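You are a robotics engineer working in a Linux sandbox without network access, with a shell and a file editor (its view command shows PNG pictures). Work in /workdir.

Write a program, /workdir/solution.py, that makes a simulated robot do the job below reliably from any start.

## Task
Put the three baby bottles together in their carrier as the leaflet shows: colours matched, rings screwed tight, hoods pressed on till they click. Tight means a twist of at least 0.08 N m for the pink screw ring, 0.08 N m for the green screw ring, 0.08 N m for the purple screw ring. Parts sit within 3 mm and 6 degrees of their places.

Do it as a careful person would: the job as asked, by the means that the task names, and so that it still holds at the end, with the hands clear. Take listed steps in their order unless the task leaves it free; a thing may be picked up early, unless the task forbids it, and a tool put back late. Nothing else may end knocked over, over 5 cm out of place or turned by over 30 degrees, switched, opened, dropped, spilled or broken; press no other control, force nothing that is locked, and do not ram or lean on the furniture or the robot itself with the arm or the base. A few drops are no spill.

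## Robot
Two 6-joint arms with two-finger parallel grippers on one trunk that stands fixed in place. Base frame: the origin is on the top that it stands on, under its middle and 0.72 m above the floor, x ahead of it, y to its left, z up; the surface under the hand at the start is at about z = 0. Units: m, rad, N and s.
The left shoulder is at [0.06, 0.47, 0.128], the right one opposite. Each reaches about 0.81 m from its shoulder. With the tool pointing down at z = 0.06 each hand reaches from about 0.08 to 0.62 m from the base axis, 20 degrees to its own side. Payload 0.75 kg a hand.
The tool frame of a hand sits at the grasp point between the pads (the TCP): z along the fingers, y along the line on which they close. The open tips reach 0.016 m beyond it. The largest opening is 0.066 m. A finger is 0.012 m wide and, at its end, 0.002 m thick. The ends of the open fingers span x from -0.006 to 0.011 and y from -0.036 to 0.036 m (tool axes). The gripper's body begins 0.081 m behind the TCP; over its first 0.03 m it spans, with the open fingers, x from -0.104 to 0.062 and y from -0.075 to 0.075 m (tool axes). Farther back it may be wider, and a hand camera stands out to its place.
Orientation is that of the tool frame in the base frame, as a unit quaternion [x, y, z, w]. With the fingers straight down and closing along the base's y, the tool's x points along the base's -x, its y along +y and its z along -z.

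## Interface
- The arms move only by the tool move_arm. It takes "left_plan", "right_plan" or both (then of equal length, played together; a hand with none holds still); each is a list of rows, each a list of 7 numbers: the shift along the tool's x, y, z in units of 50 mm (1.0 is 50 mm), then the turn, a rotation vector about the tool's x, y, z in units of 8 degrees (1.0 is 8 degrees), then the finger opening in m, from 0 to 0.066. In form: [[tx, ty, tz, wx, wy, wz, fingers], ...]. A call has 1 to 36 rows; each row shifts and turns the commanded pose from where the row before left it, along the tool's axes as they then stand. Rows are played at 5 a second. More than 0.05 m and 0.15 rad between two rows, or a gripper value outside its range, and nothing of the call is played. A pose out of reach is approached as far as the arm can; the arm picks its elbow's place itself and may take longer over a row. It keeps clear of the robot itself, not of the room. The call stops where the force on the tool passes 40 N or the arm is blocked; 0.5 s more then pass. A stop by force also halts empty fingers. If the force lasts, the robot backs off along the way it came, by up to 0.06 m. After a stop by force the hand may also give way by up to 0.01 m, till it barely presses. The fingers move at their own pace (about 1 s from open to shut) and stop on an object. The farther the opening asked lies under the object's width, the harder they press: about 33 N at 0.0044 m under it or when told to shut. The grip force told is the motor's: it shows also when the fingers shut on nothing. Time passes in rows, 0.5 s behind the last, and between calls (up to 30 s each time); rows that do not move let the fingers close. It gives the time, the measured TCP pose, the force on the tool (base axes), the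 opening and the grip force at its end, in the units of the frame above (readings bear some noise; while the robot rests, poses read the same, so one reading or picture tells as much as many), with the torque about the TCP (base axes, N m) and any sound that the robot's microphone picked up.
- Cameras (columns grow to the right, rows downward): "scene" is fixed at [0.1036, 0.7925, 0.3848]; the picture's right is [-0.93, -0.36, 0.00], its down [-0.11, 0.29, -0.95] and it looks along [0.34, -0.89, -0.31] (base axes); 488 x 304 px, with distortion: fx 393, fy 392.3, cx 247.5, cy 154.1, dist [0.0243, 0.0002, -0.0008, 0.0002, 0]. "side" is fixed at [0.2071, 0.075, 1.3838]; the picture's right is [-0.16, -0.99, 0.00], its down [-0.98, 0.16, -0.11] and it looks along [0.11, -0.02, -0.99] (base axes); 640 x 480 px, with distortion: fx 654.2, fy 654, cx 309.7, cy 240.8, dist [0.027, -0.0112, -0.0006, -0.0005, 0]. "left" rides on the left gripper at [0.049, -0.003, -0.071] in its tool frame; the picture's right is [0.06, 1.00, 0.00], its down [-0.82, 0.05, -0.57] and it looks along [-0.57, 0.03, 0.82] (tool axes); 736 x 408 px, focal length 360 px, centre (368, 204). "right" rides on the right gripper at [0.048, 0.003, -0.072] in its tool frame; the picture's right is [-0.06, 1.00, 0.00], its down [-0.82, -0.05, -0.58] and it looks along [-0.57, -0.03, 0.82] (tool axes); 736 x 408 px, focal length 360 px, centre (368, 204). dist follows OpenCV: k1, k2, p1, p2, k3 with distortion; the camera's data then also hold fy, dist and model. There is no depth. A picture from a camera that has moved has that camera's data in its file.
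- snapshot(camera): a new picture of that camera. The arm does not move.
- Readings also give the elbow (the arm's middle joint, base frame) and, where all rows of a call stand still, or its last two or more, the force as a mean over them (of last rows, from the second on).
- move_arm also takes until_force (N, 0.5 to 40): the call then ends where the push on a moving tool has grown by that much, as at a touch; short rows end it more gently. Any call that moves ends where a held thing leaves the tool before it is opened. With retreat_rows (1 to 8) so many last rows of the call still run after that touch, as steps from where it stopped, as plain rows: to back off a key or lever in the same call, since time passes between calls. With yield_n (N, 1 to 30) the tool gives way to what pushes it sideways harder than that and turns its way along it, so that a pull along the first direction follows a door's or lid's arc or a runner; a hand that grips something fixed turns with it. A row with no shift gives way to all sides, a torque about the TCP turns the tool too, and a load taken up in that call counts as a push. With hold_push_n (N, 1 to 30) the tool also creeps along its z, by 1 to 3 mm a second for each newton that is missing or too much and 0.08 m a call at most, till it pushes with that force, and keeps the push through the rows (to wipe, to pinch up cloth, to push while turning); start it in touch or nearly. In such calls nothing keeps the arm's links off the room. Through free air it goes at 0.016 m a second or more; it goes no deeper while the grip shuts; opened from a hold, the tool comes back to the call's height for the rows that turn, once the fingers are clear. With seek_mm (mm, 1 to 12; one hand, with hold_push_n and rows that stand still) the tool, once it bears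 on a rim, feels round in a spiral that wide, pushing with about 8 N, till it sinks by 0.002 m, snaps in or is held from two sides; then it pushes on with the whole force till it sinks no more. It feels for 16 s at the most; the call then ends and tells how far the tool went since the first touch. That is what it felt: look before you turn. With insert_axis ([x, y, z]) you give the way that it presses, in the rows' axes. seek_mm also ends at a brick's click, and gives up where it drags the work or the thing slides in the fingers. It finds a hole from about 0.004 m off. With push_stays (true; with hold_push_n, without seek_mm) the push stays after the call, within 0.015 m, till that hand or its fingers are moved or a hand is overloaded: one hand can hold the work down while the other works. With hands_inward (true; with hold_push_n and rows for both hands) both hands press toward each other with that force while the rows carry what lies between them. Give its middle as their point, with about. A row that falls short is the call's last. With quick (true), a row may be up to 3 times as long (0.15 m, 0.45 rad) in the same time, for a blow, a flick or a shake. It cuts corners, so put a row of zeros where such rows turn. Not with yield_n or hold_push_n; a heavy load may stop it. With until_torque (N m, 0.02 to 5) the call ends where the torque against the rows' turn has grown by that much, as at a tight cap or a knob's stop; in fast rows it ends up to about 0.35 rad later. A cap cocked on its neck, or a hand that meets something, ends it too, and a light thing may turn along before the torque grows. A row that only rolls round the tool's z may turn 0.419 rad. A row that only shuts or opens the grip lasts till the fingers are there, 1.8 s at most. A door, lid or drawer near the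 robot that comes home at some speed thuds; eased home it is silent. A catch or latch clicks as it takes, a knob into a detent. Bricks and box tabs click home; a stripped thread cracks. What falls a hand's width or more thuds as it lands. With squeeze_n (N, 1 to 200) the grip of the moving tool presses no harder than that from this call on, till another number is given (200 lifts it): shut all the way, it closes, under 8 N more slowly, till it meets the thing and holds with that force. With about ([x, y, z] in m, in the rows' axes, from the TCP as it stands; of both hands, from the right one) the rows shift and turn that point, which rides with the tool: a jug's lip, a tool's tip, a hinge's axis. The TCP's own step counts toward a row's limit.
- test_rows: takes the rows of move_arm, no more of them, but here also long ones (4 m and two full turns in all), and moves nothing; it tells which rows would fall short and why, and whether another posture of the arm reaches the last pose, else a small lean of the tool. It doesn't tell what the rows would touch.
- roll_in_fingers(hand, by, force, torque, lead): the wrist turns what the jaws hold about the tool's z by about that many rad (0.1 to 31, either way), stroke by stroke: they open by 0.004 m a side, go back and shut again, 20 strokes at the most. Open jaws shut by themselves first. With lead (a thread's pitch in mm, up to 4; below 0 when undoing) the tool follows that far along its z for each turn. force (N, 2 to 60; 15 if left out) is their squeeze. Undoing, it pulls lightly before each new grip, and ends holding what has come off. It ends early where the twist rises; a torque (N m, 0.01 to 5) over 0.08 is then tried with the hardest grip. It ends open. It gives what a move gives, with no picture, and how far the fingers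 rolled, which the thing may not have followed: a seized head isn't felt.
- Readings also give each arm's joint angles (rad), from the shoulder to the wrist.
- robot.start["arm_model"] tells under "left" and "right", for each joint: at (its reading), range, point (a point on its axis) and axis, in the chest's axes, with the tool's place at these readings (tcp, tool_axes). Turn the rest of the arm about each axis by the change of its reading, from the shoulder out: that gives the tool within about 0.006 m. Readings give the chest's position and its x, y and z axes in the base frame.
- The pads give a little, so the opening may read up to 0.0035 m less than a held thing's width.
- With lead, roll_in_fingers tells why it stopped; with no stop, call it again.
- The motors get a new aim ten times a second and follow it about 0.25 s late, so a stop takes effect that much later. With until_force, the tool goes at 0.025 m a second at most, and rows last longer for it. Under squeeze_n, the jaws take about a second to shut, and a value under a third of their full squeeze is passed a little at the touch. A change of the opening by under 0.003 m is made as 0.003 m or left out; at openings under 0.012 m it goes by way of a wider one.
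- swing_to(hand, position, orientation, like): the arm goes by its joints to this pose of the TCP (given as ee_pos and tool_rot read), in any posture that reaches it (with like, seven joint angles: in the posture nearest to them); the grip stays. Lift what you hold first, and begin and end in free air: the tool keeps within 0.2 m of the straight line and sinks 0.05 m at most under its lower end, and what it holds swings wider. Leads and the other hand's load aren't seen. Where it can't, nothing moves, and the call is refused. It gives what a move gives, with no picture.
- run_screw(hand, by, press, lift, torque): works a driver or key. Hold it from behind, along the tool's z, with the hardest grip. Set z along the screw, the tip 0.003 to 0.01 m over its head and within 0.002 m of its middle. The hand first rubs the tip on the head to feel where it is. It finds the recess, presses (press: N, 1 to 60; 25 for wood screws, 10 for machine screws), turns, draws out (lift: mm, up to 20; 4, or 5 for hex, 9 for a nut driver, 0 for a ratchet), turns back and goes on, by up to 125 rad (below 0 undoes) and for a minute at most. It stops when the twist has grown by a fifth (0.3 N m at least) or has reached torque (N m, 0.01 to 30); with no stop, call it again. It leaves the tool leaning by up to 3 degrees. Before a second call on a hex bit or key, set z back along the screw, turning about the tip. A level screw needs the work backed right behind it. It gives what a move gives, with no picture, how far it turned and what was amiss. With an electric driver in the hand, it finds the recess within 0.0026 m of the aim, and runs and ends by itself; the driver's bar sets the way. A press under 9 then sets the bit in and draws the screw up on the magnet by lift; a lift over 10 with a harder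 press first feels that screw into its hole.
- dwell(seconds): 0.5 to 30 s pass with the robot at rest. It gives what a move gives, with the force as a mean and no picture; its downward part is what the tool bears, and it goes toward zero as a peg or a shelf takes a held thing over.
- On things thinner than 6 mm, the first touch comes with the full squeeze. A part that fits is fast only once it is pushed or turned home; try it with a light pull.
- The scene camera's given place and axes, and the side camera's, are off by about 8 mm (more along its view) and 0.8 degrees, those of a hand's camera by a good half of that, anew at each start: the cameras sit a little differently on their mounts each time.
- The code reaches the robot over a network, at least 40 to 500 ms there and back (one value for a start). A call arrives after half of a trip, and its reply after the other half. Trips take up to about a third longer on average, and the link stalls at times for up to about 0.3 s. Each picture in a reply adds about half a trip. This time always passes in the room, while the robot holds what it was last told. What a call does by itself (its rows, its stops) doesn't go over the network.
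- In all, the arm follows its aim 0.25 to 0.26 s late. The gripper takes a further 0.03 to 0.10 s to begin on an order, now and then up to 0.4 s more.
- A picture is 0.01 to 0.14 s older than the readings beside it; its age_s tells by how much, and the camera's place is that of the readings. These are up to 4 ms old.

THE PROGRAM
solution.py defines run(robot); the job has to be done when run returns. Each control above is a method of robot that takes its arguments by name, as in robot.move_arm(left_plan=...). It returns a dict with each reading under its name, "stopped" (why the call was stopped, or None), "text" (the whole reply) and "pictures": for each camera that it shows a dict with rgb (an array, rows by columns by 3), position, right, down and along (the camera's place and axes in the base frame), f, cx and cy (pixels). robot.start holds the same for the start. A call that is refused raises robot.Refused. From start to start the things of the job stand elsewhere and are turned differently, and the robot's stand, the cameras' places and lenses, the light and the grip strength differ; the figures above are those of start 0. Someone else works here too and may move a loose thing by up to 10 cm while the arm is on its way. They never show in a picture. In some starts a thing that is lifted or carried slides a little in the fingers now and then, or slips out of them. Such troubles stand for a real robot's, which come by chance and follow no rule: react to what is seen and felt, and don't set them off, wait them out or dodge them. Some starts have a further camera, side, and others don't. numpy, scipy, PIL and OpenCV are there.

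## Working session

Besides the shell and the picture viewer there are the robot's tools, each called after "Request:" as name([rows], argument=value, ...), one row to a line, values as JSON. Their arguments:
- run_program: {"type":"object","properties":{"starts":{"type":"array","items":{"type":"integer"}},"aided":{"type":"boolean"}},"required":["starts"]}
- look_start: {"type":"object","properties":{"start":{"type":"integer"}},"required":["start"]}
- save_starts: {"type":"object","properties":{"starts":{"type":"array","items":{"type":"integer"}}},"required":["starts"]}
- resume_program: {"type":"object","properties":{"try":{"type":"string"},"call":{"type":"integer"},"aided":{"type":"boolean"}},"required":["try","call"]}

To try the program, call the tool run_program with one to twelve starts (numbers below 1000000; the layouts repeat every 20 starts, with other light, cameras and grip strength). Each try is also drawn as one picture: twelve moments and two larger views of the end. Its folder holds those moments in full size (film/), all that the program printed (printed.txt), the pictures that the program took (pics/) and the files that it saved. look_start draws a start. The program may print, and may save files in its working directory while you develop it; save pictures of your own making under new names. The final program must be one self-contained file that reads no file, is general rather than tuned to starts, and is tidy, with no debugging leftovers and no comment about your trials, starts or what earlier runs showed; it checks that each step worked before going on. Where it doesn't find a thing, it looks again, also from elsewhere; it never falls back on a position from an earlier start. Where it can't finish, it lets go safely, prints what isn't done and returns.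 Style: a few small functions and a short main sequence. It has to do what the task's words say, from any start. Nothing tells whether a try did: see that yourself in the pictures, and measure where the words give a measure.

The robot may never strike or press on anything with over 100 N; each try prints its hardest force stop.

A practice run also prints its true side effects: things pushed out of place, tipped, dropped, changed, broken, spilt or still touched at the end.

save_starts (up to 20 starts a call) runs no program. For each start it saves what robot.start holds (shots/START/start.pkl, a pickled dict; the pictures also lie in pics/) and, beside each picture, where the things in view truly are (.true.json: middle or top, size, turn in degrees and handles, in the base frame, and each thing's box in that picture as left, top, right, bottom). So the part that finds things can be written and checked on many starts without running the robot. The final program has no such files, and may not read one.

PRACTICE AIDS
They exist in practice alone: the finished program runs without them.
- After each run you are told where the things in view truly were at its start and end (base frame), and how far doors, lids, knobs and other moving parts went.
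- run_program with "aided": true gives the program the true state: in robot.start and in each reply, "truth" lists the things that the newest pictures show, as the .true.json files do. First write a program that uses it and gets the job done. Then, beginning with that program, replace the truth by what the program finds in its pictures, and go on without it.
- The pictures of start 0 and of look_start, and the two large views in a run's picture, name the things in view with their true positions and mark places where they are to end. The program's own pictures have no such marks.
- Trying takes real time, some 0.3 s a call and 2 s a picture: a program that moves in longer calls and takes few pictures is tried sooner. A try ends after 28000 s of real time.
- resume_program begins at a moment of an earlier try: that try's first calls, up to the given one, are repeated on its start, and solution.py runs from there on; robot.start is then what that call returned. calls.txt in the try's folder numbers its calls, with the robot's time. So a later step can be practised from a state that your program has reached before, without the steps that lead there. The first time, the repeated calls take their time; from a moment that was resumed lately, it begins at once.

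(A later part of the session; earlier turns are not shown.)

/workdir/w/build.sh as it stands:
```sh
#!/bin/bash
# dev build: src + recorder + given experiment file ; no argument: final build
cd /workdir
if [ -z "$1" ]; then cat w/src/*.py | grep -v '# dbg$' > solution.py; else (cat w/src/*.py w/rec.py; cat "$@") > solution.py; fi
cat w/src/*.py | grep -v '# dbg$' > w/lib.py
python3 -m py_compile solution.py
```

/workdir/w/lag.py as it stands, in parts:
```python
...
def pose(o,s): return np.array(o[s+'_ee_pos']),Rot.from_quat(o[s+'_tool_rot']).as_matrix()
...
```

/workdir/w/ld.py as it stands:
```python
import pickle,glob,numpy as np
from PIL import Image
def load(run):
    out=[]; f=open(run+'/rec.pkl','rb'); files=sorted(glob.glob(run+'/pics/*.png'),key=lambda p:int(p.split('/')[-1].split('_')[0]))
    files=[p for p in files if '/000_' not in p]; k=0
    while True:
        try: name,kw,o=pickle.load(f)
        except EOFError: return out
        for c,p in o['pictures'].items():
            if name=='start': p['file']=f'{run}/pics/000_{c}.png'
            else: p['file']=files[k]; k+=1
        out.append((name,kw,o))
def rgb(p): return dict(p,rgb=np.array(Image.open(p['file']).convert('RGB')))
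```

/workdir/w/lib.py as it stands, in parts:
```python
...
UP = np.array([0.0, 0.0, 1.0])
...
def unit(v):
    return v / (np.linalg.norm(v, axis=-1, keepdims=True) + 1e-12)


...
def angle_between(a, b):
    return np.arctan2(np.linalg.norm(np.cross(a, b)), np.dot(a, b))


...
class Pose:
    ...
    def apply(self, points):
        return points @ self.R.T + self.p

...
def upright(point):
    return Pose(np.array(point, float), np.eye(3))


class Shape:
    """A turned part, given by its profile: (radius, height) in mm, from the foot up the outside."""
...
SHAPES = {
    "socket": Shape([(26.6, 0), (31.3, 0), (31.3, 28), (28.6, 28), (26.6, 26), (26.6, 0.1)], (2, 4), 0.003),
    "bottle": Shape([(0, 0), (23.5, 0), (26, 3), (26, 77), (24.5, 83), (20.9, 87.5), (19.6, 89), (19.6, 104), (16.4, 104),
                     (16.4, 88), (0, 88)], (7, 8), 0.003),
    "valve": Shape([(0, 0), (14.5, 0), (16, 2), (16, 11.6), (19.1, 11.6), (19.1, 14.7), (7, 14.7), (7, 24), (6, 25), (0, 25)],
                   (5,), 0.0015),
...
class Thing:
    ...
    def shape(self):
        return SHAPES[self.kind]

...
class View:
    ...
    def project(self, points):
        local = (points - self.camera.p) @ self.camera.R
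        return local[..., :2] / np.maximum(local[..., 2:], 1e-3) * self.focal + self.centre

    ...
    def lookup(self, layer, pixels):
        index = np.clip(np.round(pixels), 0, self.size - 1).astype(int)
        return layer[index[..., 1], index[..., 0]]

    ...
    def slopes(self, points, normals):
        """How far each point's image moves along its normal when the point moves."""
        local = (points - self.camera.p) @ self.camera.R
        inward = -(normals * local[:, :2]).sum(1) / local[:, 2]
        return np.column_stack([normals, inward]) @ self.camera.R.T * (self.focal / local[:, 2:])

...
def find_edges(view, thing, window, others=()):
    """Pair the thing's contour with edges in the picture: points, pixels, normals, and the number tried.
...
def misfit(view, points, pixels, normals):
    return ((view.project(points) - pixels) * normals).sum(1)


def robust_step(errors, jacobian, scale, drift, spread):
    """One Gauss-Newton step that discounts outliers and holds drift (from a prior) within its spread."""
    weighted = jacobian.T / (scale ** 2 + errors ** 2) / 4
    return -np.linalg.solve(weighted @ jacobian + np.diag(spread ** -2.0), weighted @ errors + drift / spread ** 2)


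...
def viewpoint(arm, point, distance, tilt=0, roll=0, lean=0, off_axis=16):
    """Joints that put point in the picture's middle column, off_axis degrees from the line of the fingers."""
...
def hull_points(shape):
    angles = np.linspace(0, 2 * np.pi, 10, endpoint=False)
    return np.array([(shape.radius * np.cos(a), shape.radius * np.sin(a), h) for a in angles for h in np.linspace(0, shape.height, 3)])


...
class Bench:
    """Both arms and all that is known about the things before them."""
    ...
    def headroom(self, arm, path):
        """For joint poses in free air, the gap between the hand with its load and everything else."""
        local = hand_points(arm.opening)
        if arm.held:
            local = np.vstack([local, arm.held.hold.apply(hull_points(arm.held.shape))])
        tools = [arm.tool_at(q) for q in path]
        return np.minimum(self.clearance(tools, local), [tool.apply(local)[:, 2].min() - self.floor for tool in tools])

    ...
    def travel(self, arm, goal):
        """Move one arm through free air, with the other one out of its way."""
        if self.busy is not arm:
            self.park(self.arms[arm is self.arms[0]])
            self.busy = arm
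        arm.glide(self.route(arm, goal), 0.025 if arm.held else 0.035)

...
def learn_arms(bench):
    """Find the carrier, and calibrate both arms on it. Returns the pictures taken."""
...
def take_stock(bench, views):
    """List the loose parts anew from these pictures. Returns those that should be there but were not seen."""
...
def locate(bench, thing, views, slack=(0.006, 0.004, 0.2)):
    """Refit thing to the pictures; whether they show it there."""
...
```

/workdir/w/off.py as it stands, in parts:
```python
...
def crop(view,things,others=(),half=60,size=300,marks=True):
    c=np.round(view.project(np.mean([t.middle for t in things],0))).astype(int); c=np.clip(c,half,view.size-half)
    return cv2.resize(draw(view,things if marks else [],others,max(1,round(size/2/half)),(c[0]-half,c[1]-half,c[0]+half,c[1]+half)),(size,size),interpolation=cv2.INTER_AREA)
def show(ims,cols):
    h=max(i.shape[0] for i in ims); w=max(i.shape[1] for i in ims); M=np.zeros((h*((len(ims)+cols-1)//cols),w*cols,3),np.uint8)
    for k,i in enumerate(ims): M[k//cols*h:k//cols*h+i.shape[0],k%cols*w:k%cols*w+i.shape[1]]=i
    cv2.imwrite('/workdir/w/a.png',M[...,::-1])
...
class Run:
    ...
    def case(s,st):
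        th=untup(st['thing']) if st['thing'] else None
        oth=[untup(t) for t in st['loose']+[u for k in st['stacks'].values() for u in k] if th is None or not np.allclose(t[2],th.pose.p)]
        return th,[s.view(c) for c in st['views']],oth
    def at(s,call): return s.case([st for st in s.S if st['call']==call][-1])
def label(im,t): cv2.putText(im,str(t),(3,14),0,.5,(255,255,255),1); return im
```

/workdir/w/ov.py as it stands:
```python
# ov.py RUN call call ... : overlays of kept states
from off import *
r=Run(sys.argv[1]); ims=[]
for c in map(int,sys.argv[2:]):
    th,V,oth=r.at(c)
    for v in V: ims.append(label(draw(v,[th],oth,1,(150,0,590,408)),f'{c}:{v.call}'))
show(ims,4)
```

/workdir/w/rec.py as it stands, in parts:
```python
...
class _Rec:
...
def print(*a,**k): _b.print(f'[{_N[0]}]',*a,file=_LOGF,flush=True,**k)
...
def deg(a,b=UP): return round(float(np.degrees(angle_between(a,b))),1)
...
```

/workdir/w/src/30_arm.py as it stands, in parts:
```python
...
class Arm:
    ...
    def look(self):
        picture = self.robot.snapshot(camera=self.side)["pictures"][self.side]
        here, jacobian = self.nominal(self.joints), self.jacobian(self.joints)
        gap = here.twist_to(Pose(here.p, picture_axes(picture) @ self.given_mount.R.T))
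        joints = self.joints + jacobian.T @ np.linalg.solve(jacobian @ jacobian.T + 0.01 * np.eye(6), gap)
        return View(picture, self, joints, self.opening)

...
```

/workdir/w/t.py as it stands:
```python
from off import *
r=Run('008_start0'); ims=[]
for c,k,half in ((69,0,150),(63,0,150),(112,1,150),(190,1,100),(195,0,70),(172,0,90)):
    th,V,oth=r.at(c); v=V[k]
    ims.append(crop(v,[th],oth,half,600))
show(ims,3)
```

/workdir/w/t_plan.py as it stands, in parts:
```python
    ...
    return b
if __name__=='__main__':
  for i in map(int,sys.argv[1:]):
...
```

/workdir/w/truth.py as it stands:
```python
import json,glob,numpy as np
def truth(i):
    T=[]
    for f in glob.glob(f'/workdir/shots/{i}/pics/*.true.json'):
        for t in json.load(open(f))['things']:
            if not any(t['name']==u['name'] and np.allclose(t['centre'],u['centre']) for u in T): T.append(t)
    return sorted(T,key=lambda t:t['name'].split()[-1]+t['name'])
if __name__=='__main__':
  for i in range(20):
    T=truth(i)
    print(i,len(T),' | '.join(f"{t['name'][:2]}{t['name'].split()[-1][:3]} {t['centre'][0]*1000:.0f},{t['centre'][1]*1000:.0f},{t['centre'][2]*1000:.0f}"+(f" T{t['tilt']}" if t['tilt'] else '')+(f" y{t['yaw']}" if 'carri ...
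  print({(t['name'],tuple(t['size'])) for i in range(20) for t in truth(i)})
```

View /workdir/w/a.png

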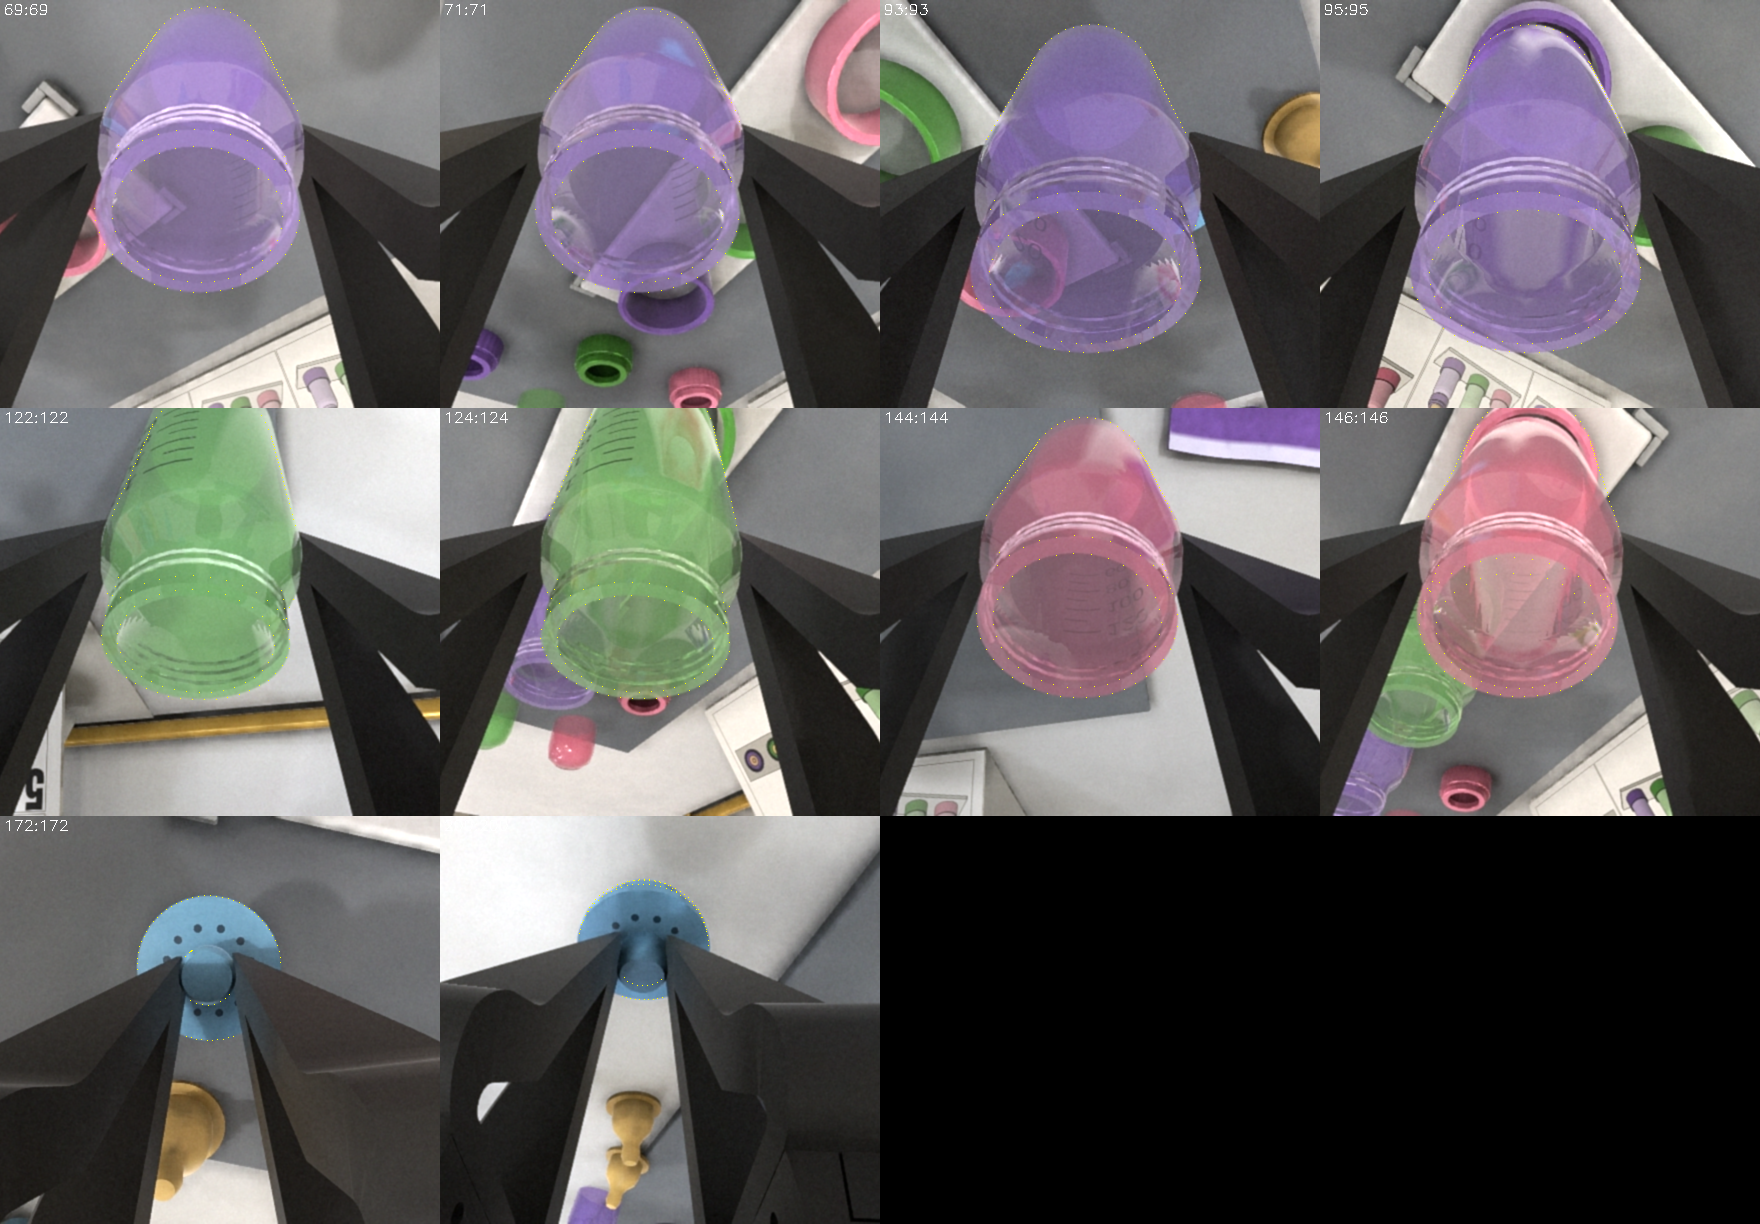

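```bash
cd /workdir/w; sed -i "s/if st\['call'\]==call\]\[-1\]/if st['call']==call and st['views']][-1]/" off.py; python3 t.py
```

```text
(no output)
```

View /workdir/w/a.png

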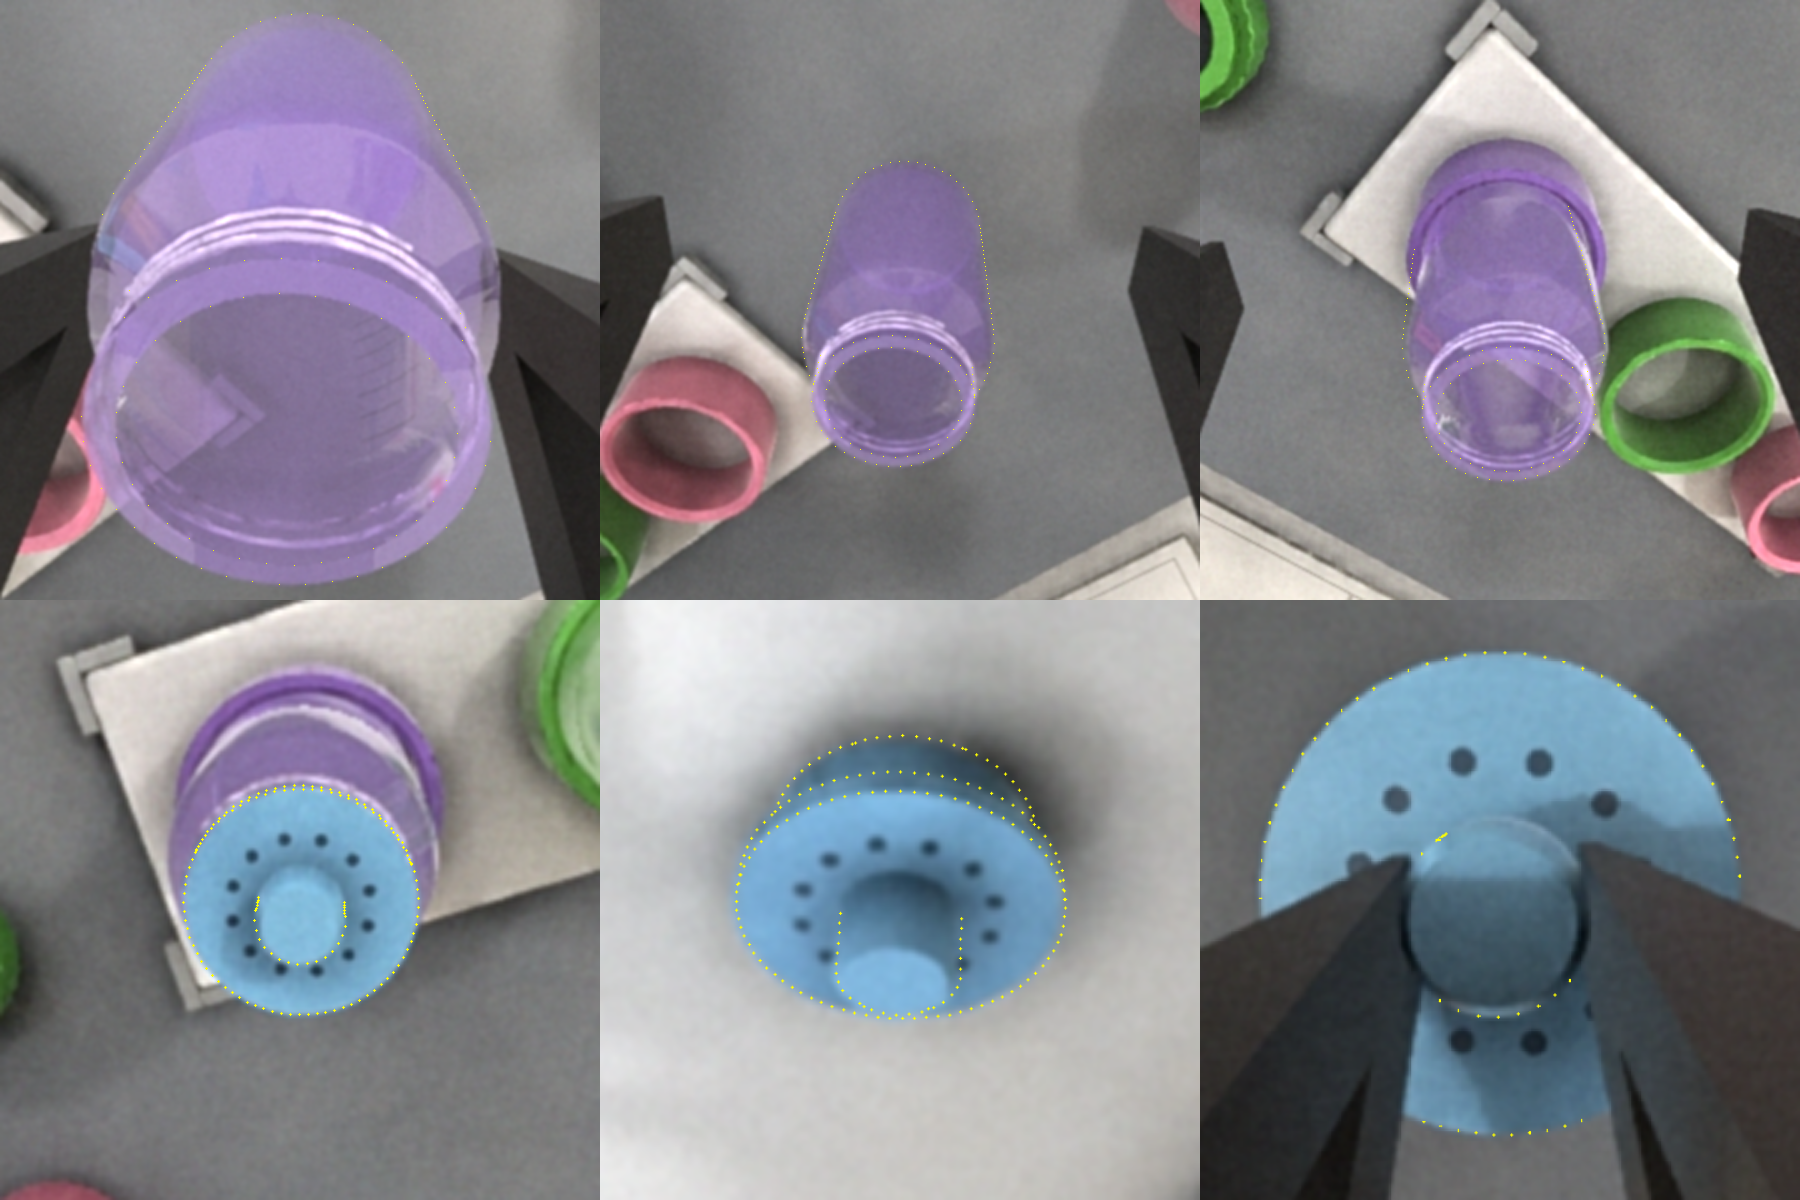

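```bash
cd /workdir/w
cat > x2.py <<'E'

def run(robot):
    robot=_Rec(robot); bench=Bench(robot)
    try:
        print(take_stock(bench,learn_arms(bench)))
        rng=np.random.default_rng(int(abs(robot.start['left_ee_pos'][0])*1e4))
        for kind,arm in (('bottle',0),('valve',0),('teat',0),('ring',1),('hood',1)):
            arm=bench.arms[arm]
            C=[t for t in bench.loose if t.kind==kind and deg(t.pose.axis)<6]
            thing=min(C,key=lambda t:abs(np.linalg.norm((t.pose.p-arm.shoulder)[:2])-.4)+rng.uniform(0,.1))
            V=[]
            for n in range(200):
                d=rng.uniform(.12,.16)+(.04 if kind=='bottle' else 0); k=len(V)
                q=viewpoint(arm,thing.middle,d,rng.uniform(-20,15) if k<4 else rng.uniform(15,50),rng.uniform(-100,100) if k<4 else rng.uniform(-50,50),rng.uniform(-20,20),rng.uniform(15,35))
                if q is None or q[2]<.5 or bench.headroom(arm,[q])[0]<.012: continue
                bench.travel(arm,q); V.append(arm.look())
                if len(V)>=9: break
            locate(bench,thing,V)
    except Exception: print(traceback.format_exc())
E
./build.sh w/x2.py
```

```text
(no output)
```

Request:
run_program(starts=[2,5,7])

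```text
start 2: the program ran to its end; ended at 291 s after 151 calls; force stops 0; side effects: none; picture: runs/009_start2/film.png
truly, at the start (base frame, m): pink baby bottle middle [0.514, 0.191, 0.06], turned 137.0 degrees; air valve middle [0.224, 0.249, 0.021], turned 8.0 degrees; rubber teat middle [0.271, 0.07, 0.029], turned -78.0 degrees; green baby bottle middle [0.389, 0.293, 0.06], turned -27.0 degrees; air valve middle [0.241, -0.016, 0.021], turned 97.0 degrees; rubber teat middle [0.137, -0.024, 0.021], turned -9.0 degrees; purple baby bottle middle [0.371, 0.206, 0.06], turned -136.0 degrees; air valve middle [0.124, 0.142, 0.013], turned -54.0 degrees; rubber teat middle [0.253, -0.087, 0.029], turned -3.0 degrees; pink screw ring middle [0.341, -0.315, 0.02], turned 178.0 degrees; pink bottle hood middle [0.523, -0.339, 0.031], turned 48.0 degrees; green screw ring middle [0.39, -0.213, 0.02], turned 148.0 degrees; green bottle hood middle [0.424, -0.308, 0.031], turned -84.0 degrees; purple screw ring middle [0.222, -0.191, 0.02], turned 58.0 degrees; purple bottle hood middle [0.234, -0.29, 0.031], turned -28.0 degrees; bottle carrier middle [0.385, -0.01, 0.026], turned -90.0 degrees
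truly, at the end (base frame, m): pink baby bottle middle [0.514, 0.191, 0.06], turned 137.0 degrees; air valve middle [0.224, 0.249, 0.021], turned 8.0 degrees; rubber teat middle [0.271, 0.07, 0.029], turned -78.0 degrees; green baby bottle middle [0.389, 0.293, 0.06], turned -27.0 degrees; air valve middle [0.241, -0.016, 0.021], turned 97.0 degrees; rubber teat middle [0.137, -0.024, 0.021], turned -9.0 degrees; purple baby bottle middle [0.371, 0.206, 0.06], turned -136.0 degrees; air valve middle [0.124, 0.142, 0.013], turned -54.0 degrees; rubber teat middle [0.253, -0.087, 0.029], turned -3.0 degrees; pink screw ring middle [0.341, -0.315, 0.02], turned 178.0 degrees; pink bottle hood middle [0.523, -0.339, 0.031], turned 48.0 degrees; green screw ring middle [0.39, -0.213, 0.02], turned 148.0 degrees; green bottle hood middle [0.424, -0.308, 0.031], turned -84.0 degrees; purple screw ring middle [0.222, -0.191, 0.02], turned 58.0 degrees; purple bottle hood middle [0.234, -0.29, 0.031], turned -28.0 degrees; purple towel middle [0.309, 0.54, 0.013], its own corners [[0.376, 0.369, 0.007], [0.442, 0.632, 0.003], [0.211, 0.708, 0.005], [0.175, 0.452, 0.003]], 53% lying open

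start 5: the program ran to its end; ended at 320 s after 150 calls; force stops 0; side effects: none; picture: runs/009_start5/film.png
truly, at the start (base frame, m): pink baby bottle middle [0.482, 0.323, 0.06], turned 168.0 degrees; air valve middle [0.225, 0.169, 0.021], turned 125.0 degrees; rubber teat middle [0.166, 0.079, 0.021], turned -152.0 degrees; green baby bottle middle [0.508, 0.192, 0.06], turned 71.0 degrees; air valve middle [0.281, 0.078, 0.021], turned -6.0 degrees; rubber teat middle [0.252, -0.04, 0.029], turned -169.0 degrees; purple baby bottle middle [0.393, 0.271, 0.06], turned 71.0 degrees; air valve middle [0.212, -0.11, 0.021], turned -168.0 degrees; rubber teat middle [0.293, -0.122, 0.029], turned 59.0 degrees; pink screw ring middle [0.5, -0.215, 0.02], turned -94.0 degrees; pink bottle hood middle [0.5, -0.305, 0.031], turned -87.0 degrees; green screw ring middle [0.426, -0.255, 0.02], turned 16.0 degrees; green bottle hood middle [0.419, -0.331, 0.031], turned -97.0 degrees; purple screw ring middle [0.214, -0.335, 0.02], turned -97.0 degrees; purple bottle hood middle [0.214, -0.253, 0.031], turned -17.0 degrees; bottle carrier middle [0.385, -0.01, 0.026], turned -90.0 degrees
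truly, at the end (base frame, m): pink baby bottle middle [0.482, 0.323, 0.06], turned 168.0 degrees; air valve middle [0.225, 0.169, 0.021], turned 125.0 degrees; rubber teat middle [0.166, 0.079, 0.021], turned -152.0 degrees; green baby bottle middle [0.508, 0.192, 0.06], turned 71.0 degrees; air valve middle [0.281, 0.078, 0.021], turned -6.0 degrees; rubber teat middle [0.252, -0.04, 0.029], turned -169.0 degrees; purple baby bottle middle [0.393, 0.271, 0.06], turned 71.0 degrees; air valve middle [0.212, -0.11, 0.021], turned -168.0 degrees; rubber teat middle [0.293, -0.122, 0.029], turned 59.0 degrees; pink screw ring middle [0.5, -0.215, 0.02], turned -94.0 degrees; pink bottle hood middle [0.5, -0.305, 0.031], turned -87.0 degrees; green screw ring middle [0.426, -0.255, 0.02], turned 16.0 degrees; green bottle hood middle [0.419, -0.331, 0.031], turned -97.0 degrees; purple screw ring middle [0.214, -0.335, 0.02], turned -97.0 degrees; purple bottle hood middle [0.214, -0.253, 0.031], turned -17.0 degrees; purple towel middle [0.309, 0.54, 0.013], its own corners [[0.376, 0.369, 0.007], [0.442, 0.632, 0.003], [0.211, 0.708, 0.005], [0.175, 0.452, 0.003]], 53% lying open

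start 7: the program ran to its end; ended at 292 s after 150 calls; force stops 0; side effects: none; picture: runs/009_start7/film.png
truly, at the start (base frame, m): pink baby bottle middle [0.326, 0.229, 0.06], turned 8.0 degrees; air valve middle [0.243, 0.275, 0.021], turned 87.0 degrees; rubber teat middle [0.225, 0.143, 0.029], turned 100.0 degrees; green baby bottle middle [0.5, 0.2, 0.06], turned -96.0 degrees; air valve middle [0.192, -0.101, 0.017], turned 79.0 degrees; rubber teat middle [0.234, 0.065, 0.029], turned -166.0 degrees; purple baby bottle middle [0.504, 0.3, 0.06], turned -9.0 degrees; air valve middle [0.195, 0.208, 0.017], turned 18.0 degrees; rubber teat middle [0.223, 0.006, 0.029], turned 178.0 degrees; pink screw ring middle [0.468, -0.214, 0.02], turned 135.0 degrees; pink bottle hood middle [0.446, -0.326, 0.031], turned -24.0 degrees; green screw ring middle [0.389, -0.231, 0.02], turned 86.0 degrees; green bottle hood middle [0.332, -0.316, 0.031], turned -72.0 degrees; purple screw ring middle [0.3, -0.215, 0.02], turned -89.0 degrees; purple bottle hood middle [0.227, -0.211, 0.031], turned -98.0 degrees; bottle carrier middle [0.385, -0.01, 0.026], turned -90.0 degrees
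truly, at the end (base frame, m): pink baby bottle middle [0.326, 0.229, 0.06], turned 8.0 degrees; air valve middle [0.243, 0.275, 0.021], turned 87.0 degrees; rubber teat middle [0.225, 0.143, 0.029], turned 100.0 degrees; green baby bottle middle [0.5, 0.2, 0.06], turned -96.0 degrees; air valve middle [0.192, -0.101, 0.017], turned 79.0 degrees; rubber teat middle [0.234, 0.065, 0.029], turned -166.0 degrees; purple baby bottle middle [0.504, 0.3, 0.06], turned -9.0 degrees; air valve middle [0.195, 0.208, 0.017], turned 18.0 degrees; rubber teat middle [0.223, 0.006, 0.029], turned 178.0 degrees; pink screw ring middle [0.468, -0.214, 0.02], turned 135.0 degrees; pink bottle hood middle [0.446, -0.326, 0.031], turned -24.0 degrees; green screw ring middle [0.389, -0.231, 0.02], turned 86.0 degrees; green bottle hood middle [0.332, -0.316, 0.031], turned -72.0 degrees; purple screw ring middle [0.3, -0.215, 0.02], turned -89.0 degrees; purple bottle hood middle [0.227, -0.211, 0.031], turned -98.0 degrees; purple towel middle [0.309, 0.54, 0.013], its own corners [[0.376, 0.369, 0.007], [0.442, 0.632, 0.003], [0.211, 0.708, 0.005], [0.175, 0.452, 0.003]], 53% lying open
```

```bash
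cd /workdir; grep -hv found runs/009_start*/log.txt | cut -c1-150
```

```text
[58] calibrated 19 19 0.26867420782176155 [393.8  -6.9   4.6] [array([-14. ,   9.7,  -7.5,  74.5, -28.5, -12.6,  -1.1,  -3.2,   1.6,   2. ,   2.6,  -1
[58] []
[77]   locate purple bottle 0.92 [377.9 208.9   8. ] moved [-0.7  0.2  0.2] 0.5
[95]   locate blue valve 0.95 [131.3 142.3   1.4] moved [ 1.  -3.8  1.2] 0.7
[113]   locate amber teat 0.93 [279.1  72.1   8.6] moved [-0.4 -0.4 -0.2] 0.3
[133]   locate green ring 0.9 [ 398.5 -210.     7.5] moved [-0.3 -0.2 -0.5] 0.4
[151]   locate green hood 0.7 [ 432.6 -305.3    8.5] moved [-0.8  0.2 -0. ] 1.0
[58] calibrated 19 19 0.30950795034186634 [382.3  -3.6   8.7] [array([-13. ,   1.2,  -4.6,  82.4,  25.9,  79.7,  -4.1,  -2. ,   0.2,   4.9,   5.4,   0
[58] []
[77]   locate purple bottle 0.92 [386.5 277.3   7.3] moved [-0.5  0.9 -0.1] 0.4
[95]   locate blue valve 0.93 [277.4  82.9   7.9] moved [ 0.  -1.1 -0.1] 0.2
[113]   locate amber teat 0.97 [162.1  82.8   0.5] moved [ 0.1 -0.5  0.5] 0.4
[132]   locate green ring 0.91 [ 425.  -248.5    8.4] moved [-0.4 -0.5  0.8] 0.1
[150]   locate green hood 0.67 [ 418.7 -324.4    9.7] moved [-1.5  0.6  1.6] 0.4
[58] calibrated 19 19 0.3207882448191209 [383.8  -9.1   4. ] [array([  8.3,  -6.2, -10. ,  -7.8,  45.4, -23.6,   1.9,  -0.6,   0.7,   1.4,  13.8,   0.
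[58] []
[77]   locate pink bottle 0.91 [323.1 229.6   8.5] moved [-0.9  0.8  0.5] 0.1
[95]   locate blue valve 0.88 [239.7 275.8   8.9] moved [-0.7  1.1  0.3] 3.1
[113]   locate amber teat 0.9 [232.3  64.9   9.1] moved [ 0.2 -0.3  0.4] 0.3
[132]   locate green ring 0.93 [ 388.5 -229.8    7.7] moved [-0.5  0.5 -0.1] 0.3
[150]   locate pink hood 0.74 [ 445.7 -324.3    8.2] moved [-0.7 -0.1 -0.1] 0.6
```

```bash
cd /workdir/w; cat > shape.py <<'E'
from off import *
import glob
CASES={}
for d in sorted(glob.glob('/workdir/runs/009_start*')):
    r=Run(d)
    for st in r.S:
        if st['tag']=='locate': th,V,oth=r.case(st); CASES.setdefault(th.kind,[]).append((th,V,oth))
def refine(kind,prof,creases,fixed,step=.001,wins=(3,3,2.5,2,1.5,1.5),cases=None):
    prof=np.array(prof,float); p0=prof.copy(); cases=cases or CASES[kind]; n=prof.size
    nv=sum(len(c[1]) for c in cases); adj=np.zeros((nv,3))
    for w in wins:
        SHAPES[kind]=S=Shape(prof,creases,step); E=[];J=[];iv=0; N=n+3*len(cases)+3*nv
        for ic,(th,V,oth) in enumerate(cases):
            for v in V:
                t=replace(th,pose=upright(th.pose.p+adj[iv])); P,px,nr,_=find_edges(v,t,w,oth); L=P-t.pose.p; sl=v.slopes(P,nr)
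                rh=np.column_stack([np.hypot(L[:,0],L[:,1]),L[:,2]])*1000; A,B=prof[:-1],prof[1:]
                u=np.clip(((rh[:,None]-A)*(B-A)).sum(2)/((B-A)**2).sum(1),0,1); k=np.argmin(np.linalg.norm(A+u[...,None]*(B-A)-rh[:,None],axis=2),1); i=np.arange(len(k)); u=u[i,k]
                j=np.zeros((len(P),N)); g=np.column_stack([(sl*unit(L*[1,1,0])).sum(1),sl[:,2]])/1000
                for c in (0,1): j[i,2*k+c]+=g[:,c]*(1-u); j[i,2*k+2+c]+=g[:,c]*u
                j[:,n+3*ic:n+3*ic+3]=sl; o=n+3*len(cases)+3*iv; j[:,o:o+3]=sl; iv+=1
                E.append(misfit(v,P,px,nr)); J.append(j)
        E=np.concatenate(E); J=np.vstack(J); sp=np.r_[np.full(n,.7),np.tile([.01,.01,.001],len(cases)),np.full(3*nv,.0003)]
        sp[:n][(p0.ravel()==0)]=1e-4
        for f in fixed: sp[2*f[0]+f[1]]=1e-4
        drift=np.r_[(prof-p0).ravel(),np.zeros(3*len(cases)),adj.ravel()]; d=np.zeros(N)
        for s in (w/2,w/3,w/3): d+=robust_step(E+J@d,J,s,drift+d,sp)
        prof+=d[:n].reshape(-1,2); prof[p0==0]=0; adj+=d[n+3*len(cases):].reshape(-1,3)
        for ic,c in enumerate(cases): c[0].pose=upright(c[0].pose.p+d[n+3*ic:n+3*ic+3])
    SHAPES[kind]=Shape(prof,creases,step)
    print(kind,'res',np.median(abs(E+J@d)).round(2),'adj',(adj.std(0)*1000).round(2),'z',[round(c[0].pose.p[2]*1000,1) for c in cases]); print([tuple(map(float,p)) for p in prof.round(2)])
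    iv=0; ims=[]
    for th,V,oth in cases:
        for v in V:
            t=replace(th,pose=upright(th.pose.p+adj[iv])); iv+=1
            el=np.degrees(angle_between(v.camera.p-th.middle,UP)); half=int(1.15*360*np.hypot(th.shape.radius,th.shape.height/2)/np.linalg.norm(v.camera.p-th.middle))
            if v.lookup(v.free,v.project(t.pose.apply(hull_points(t.shape)))).mean()>.8: ims.append((el,v,t,oth,half))
    ims.sort(key=lambda x:-x[0]); return ims
def sheet(ims,size=440):
    return [crop(v,[t],oth,half,size) for el,v,t,oth,half in (ims[0],ims[2],ims[len(ims)//2],ims[-1])]
if __name__=='__main__':
    out=[]
    out+=sheet(refine('teat',[(0, 0), (19, 0), (19, 3.2), (14.5, 3.2),(14.5,9), (14.4, 14), (12.4, 19.8), (8.5, 24), (5.1, 29), (5.6, 32.5),(6, 37), (4, 41), (0, 41)],(2,),[]))
    out+=sheet(refine('ring',[(21, 0), (24.6, 0), (24.6, 17), (20.7, 17), (20.7, 23), (15, 23), (15, 18), (21, 18), (21, 0.1)],(4,5),[(0,0),(8,0),(8,1),(7,0),(7,1),(6,1)]))
    out+=sheet(refine('hood',[(0, 0), (24.8, 0),(24.8,13), (24.8, 26), (23.3, 33), (19.5, 40), (13, 44), (6, 46), (0, 46)],(),[],wins=(5,4,3,3,3,2.5,2,1.5)))
    show(out,4)
E
python3 shape.py
```

```text
teat res 0.16 adj [0.2  0.18 0.15] z [np.float64(8.7), np.float64(0.5), np.float64(8.8)]
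[(0.0, 0.0), (18.79, 0.0), (19.21, 3.48), (14.34, 3.2), (14.36, 8.98), (14.32, 13.77), (12.54, 19.51), (8.65, 23.96), (5.24, 29.21), (5.59, 32.51), (5.95, 36.59), (4.06, 40.97), (0.0, 41.0)]
ring res 0.29 adj [0.19 0.27 0.25] z [np.float64(7.7), np.float64(8.6), np.float64(8.0)]
[(21.0, 0.0), (24.33, 0.0), (24.97, 15.75), (20.67, 17.0), (20.79, 22.68), (14.97, 22.71), (14.88, 18.0), (21.0, 18.0), (21.0, 0.1)]
hood res 0.39 adj [0.23 0.21 0.41] z [np.float64(7.9), np.float64(8.9), np.float64(8.0)]
[(0.0, 0.0), (24.28, 0.0), (24.31, 13.01), (24.32, 27.05), (22.93, 34.4), (19.2, 40.33), (12.73, 43.39), (5.89, 46.17), (0.0, 46.0)]
```

View /workdir/w/a.png

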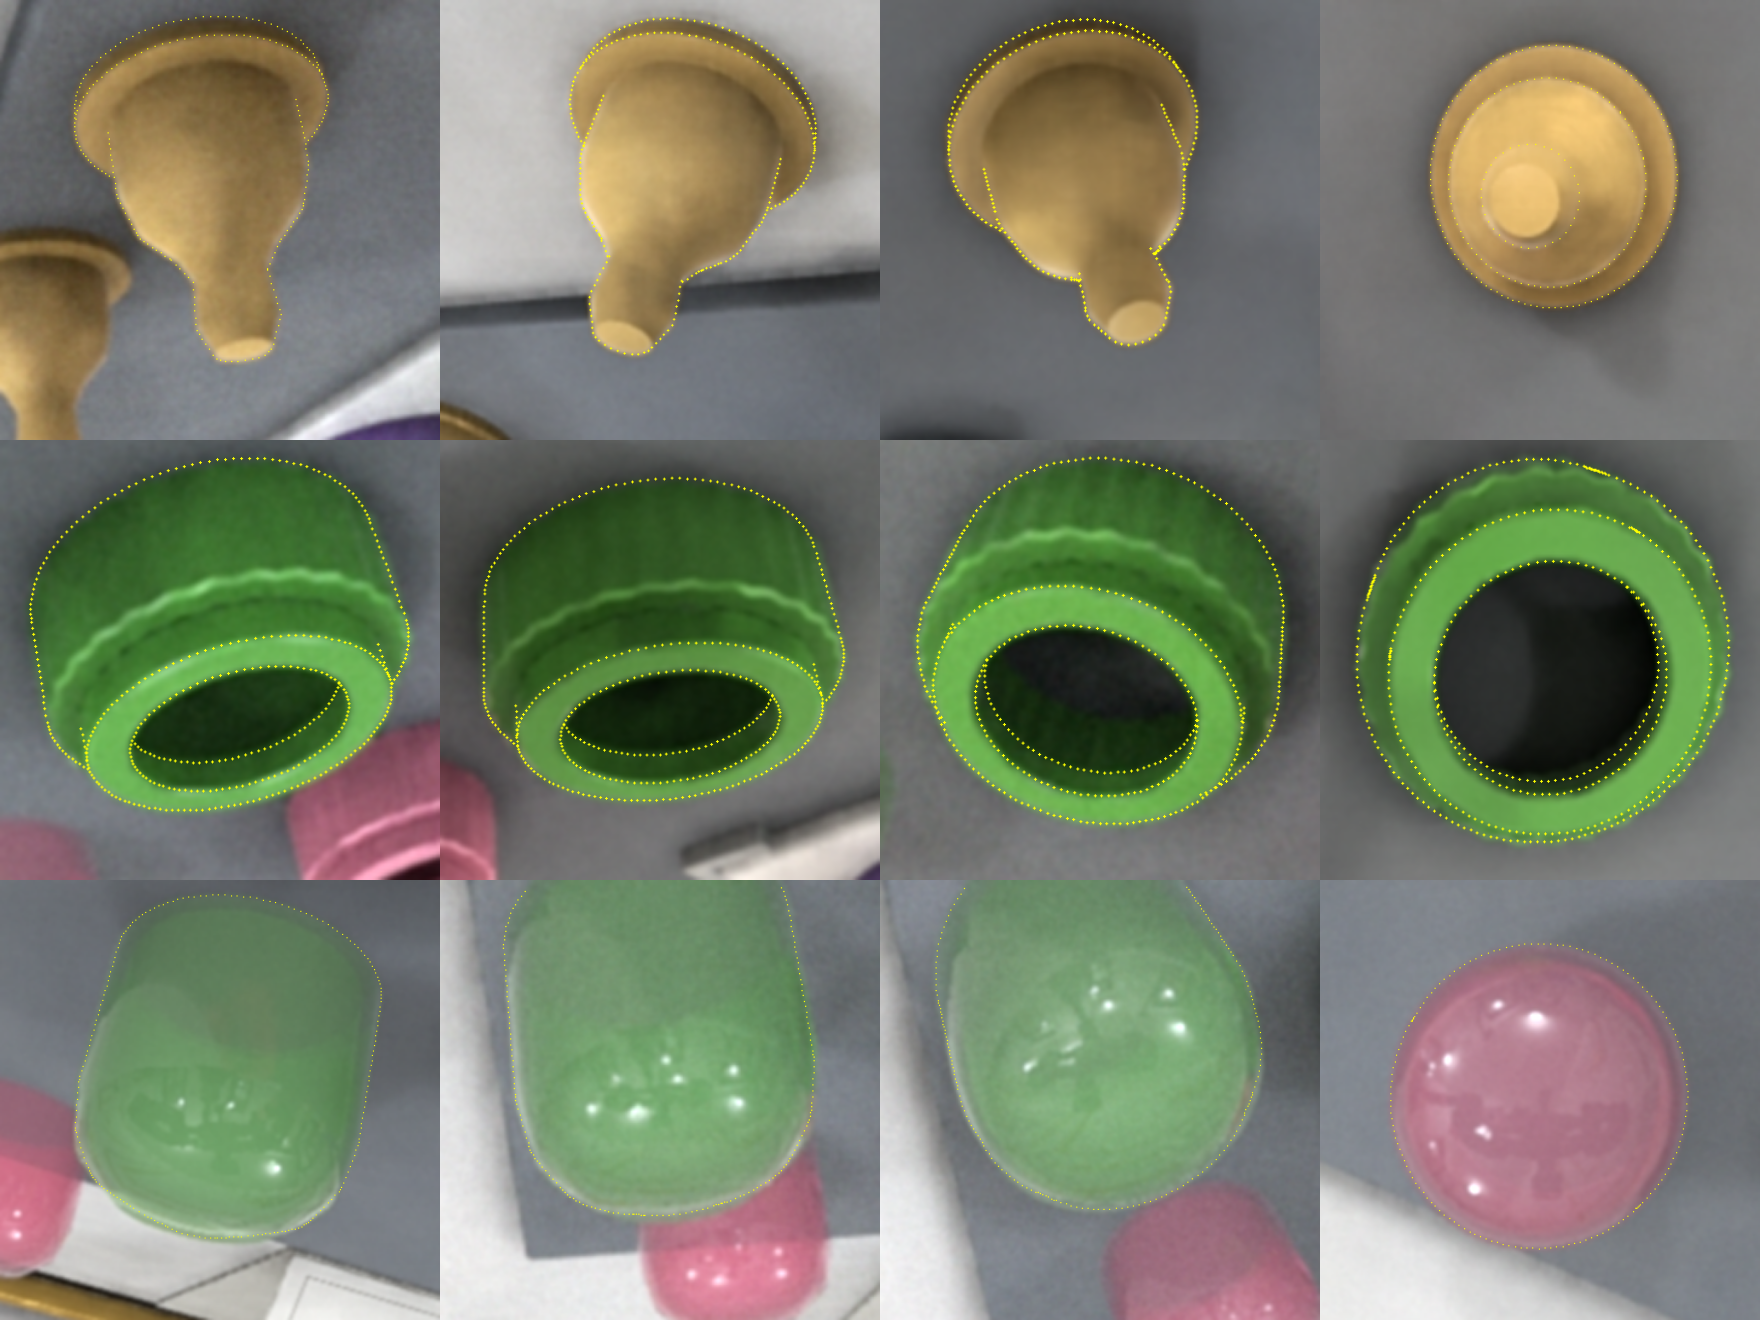

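```bash
cd /workdir/w; cat > t.py <<'E'
from shape import *
out=[]
out+=sheet(refine('bottle',[(0, 0), (23.5, 0), (26, 3),(26,40), (26, 77), (24.5, 83), (20.9, 87.5), (19.6, 89), (19.6, 104), (16.4, 104),(16.4, 88), (0, 88)],(8,9),[(10,0),(10,1),(11,1)]))
out+=sheet(refine('valve',[(0, 0), (14.5, 0), (16, 2), (16, 11.6), (19.1, 11.6), (19.1, 14.7), (7, 14.7), (7, 25), (0, 25)],(5,7),[]))
show(out,4)
ims=refine('hood',[(0, 0), (24.8, 0), (24.8, 28), (23.8, 34), (21,39.5),(16.5, 43.3), (9, 45.6), (0, 46)],(),[],wins=(2,2,1.5,1.5))
out+=[crop(v,[t],oth,half+12,440,marks=False) for el,v,t,oth,half in ims[:4]]
show(out,4)
E
python3 t.py
```

```text
bottle res 0.32 adj [0.2  0.3  0.24] z [np.float64(7.8), np.float64(7.1), np.float64(8.1)]
[(0.0, 0.0), (23.29, 0.0), (26.12, 2.92), (26.07, 40.0), (25.92, 76.82), (24.53, 83.13), (21.02, 87.62), (20.23, 88.81), (19.53, 104.33), (16.3, 104.35), (16.4, 88.0), (0.0, 88.0)]
valve res 0.15 adj [0.21 0.17 0.2 ] z [np.float64(1.4), np.float64(8.2), np.float64(8.6)]
[(0.0, 0.0), (14.11, 0.0), (15.9, 1.9), (15.89, 11.6), (19.08, 11.1), (19.25, 14.28), (7.29, 14.73), (6.02, 25.36), (0.0, 25.0)]
hood res 0.31 adj [0.24 0.19 0.24] z [np.float64(8.1), np.float64(9.4), np.float64(7.8)]
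[(0.0, 0.0), (24.41, 0.0), (24.38, 27.5), (22.86, 34.33), (21.77, 37.97), (14.67, 44.07), (9.09, 45.8), (0.0, 46.0)]
```

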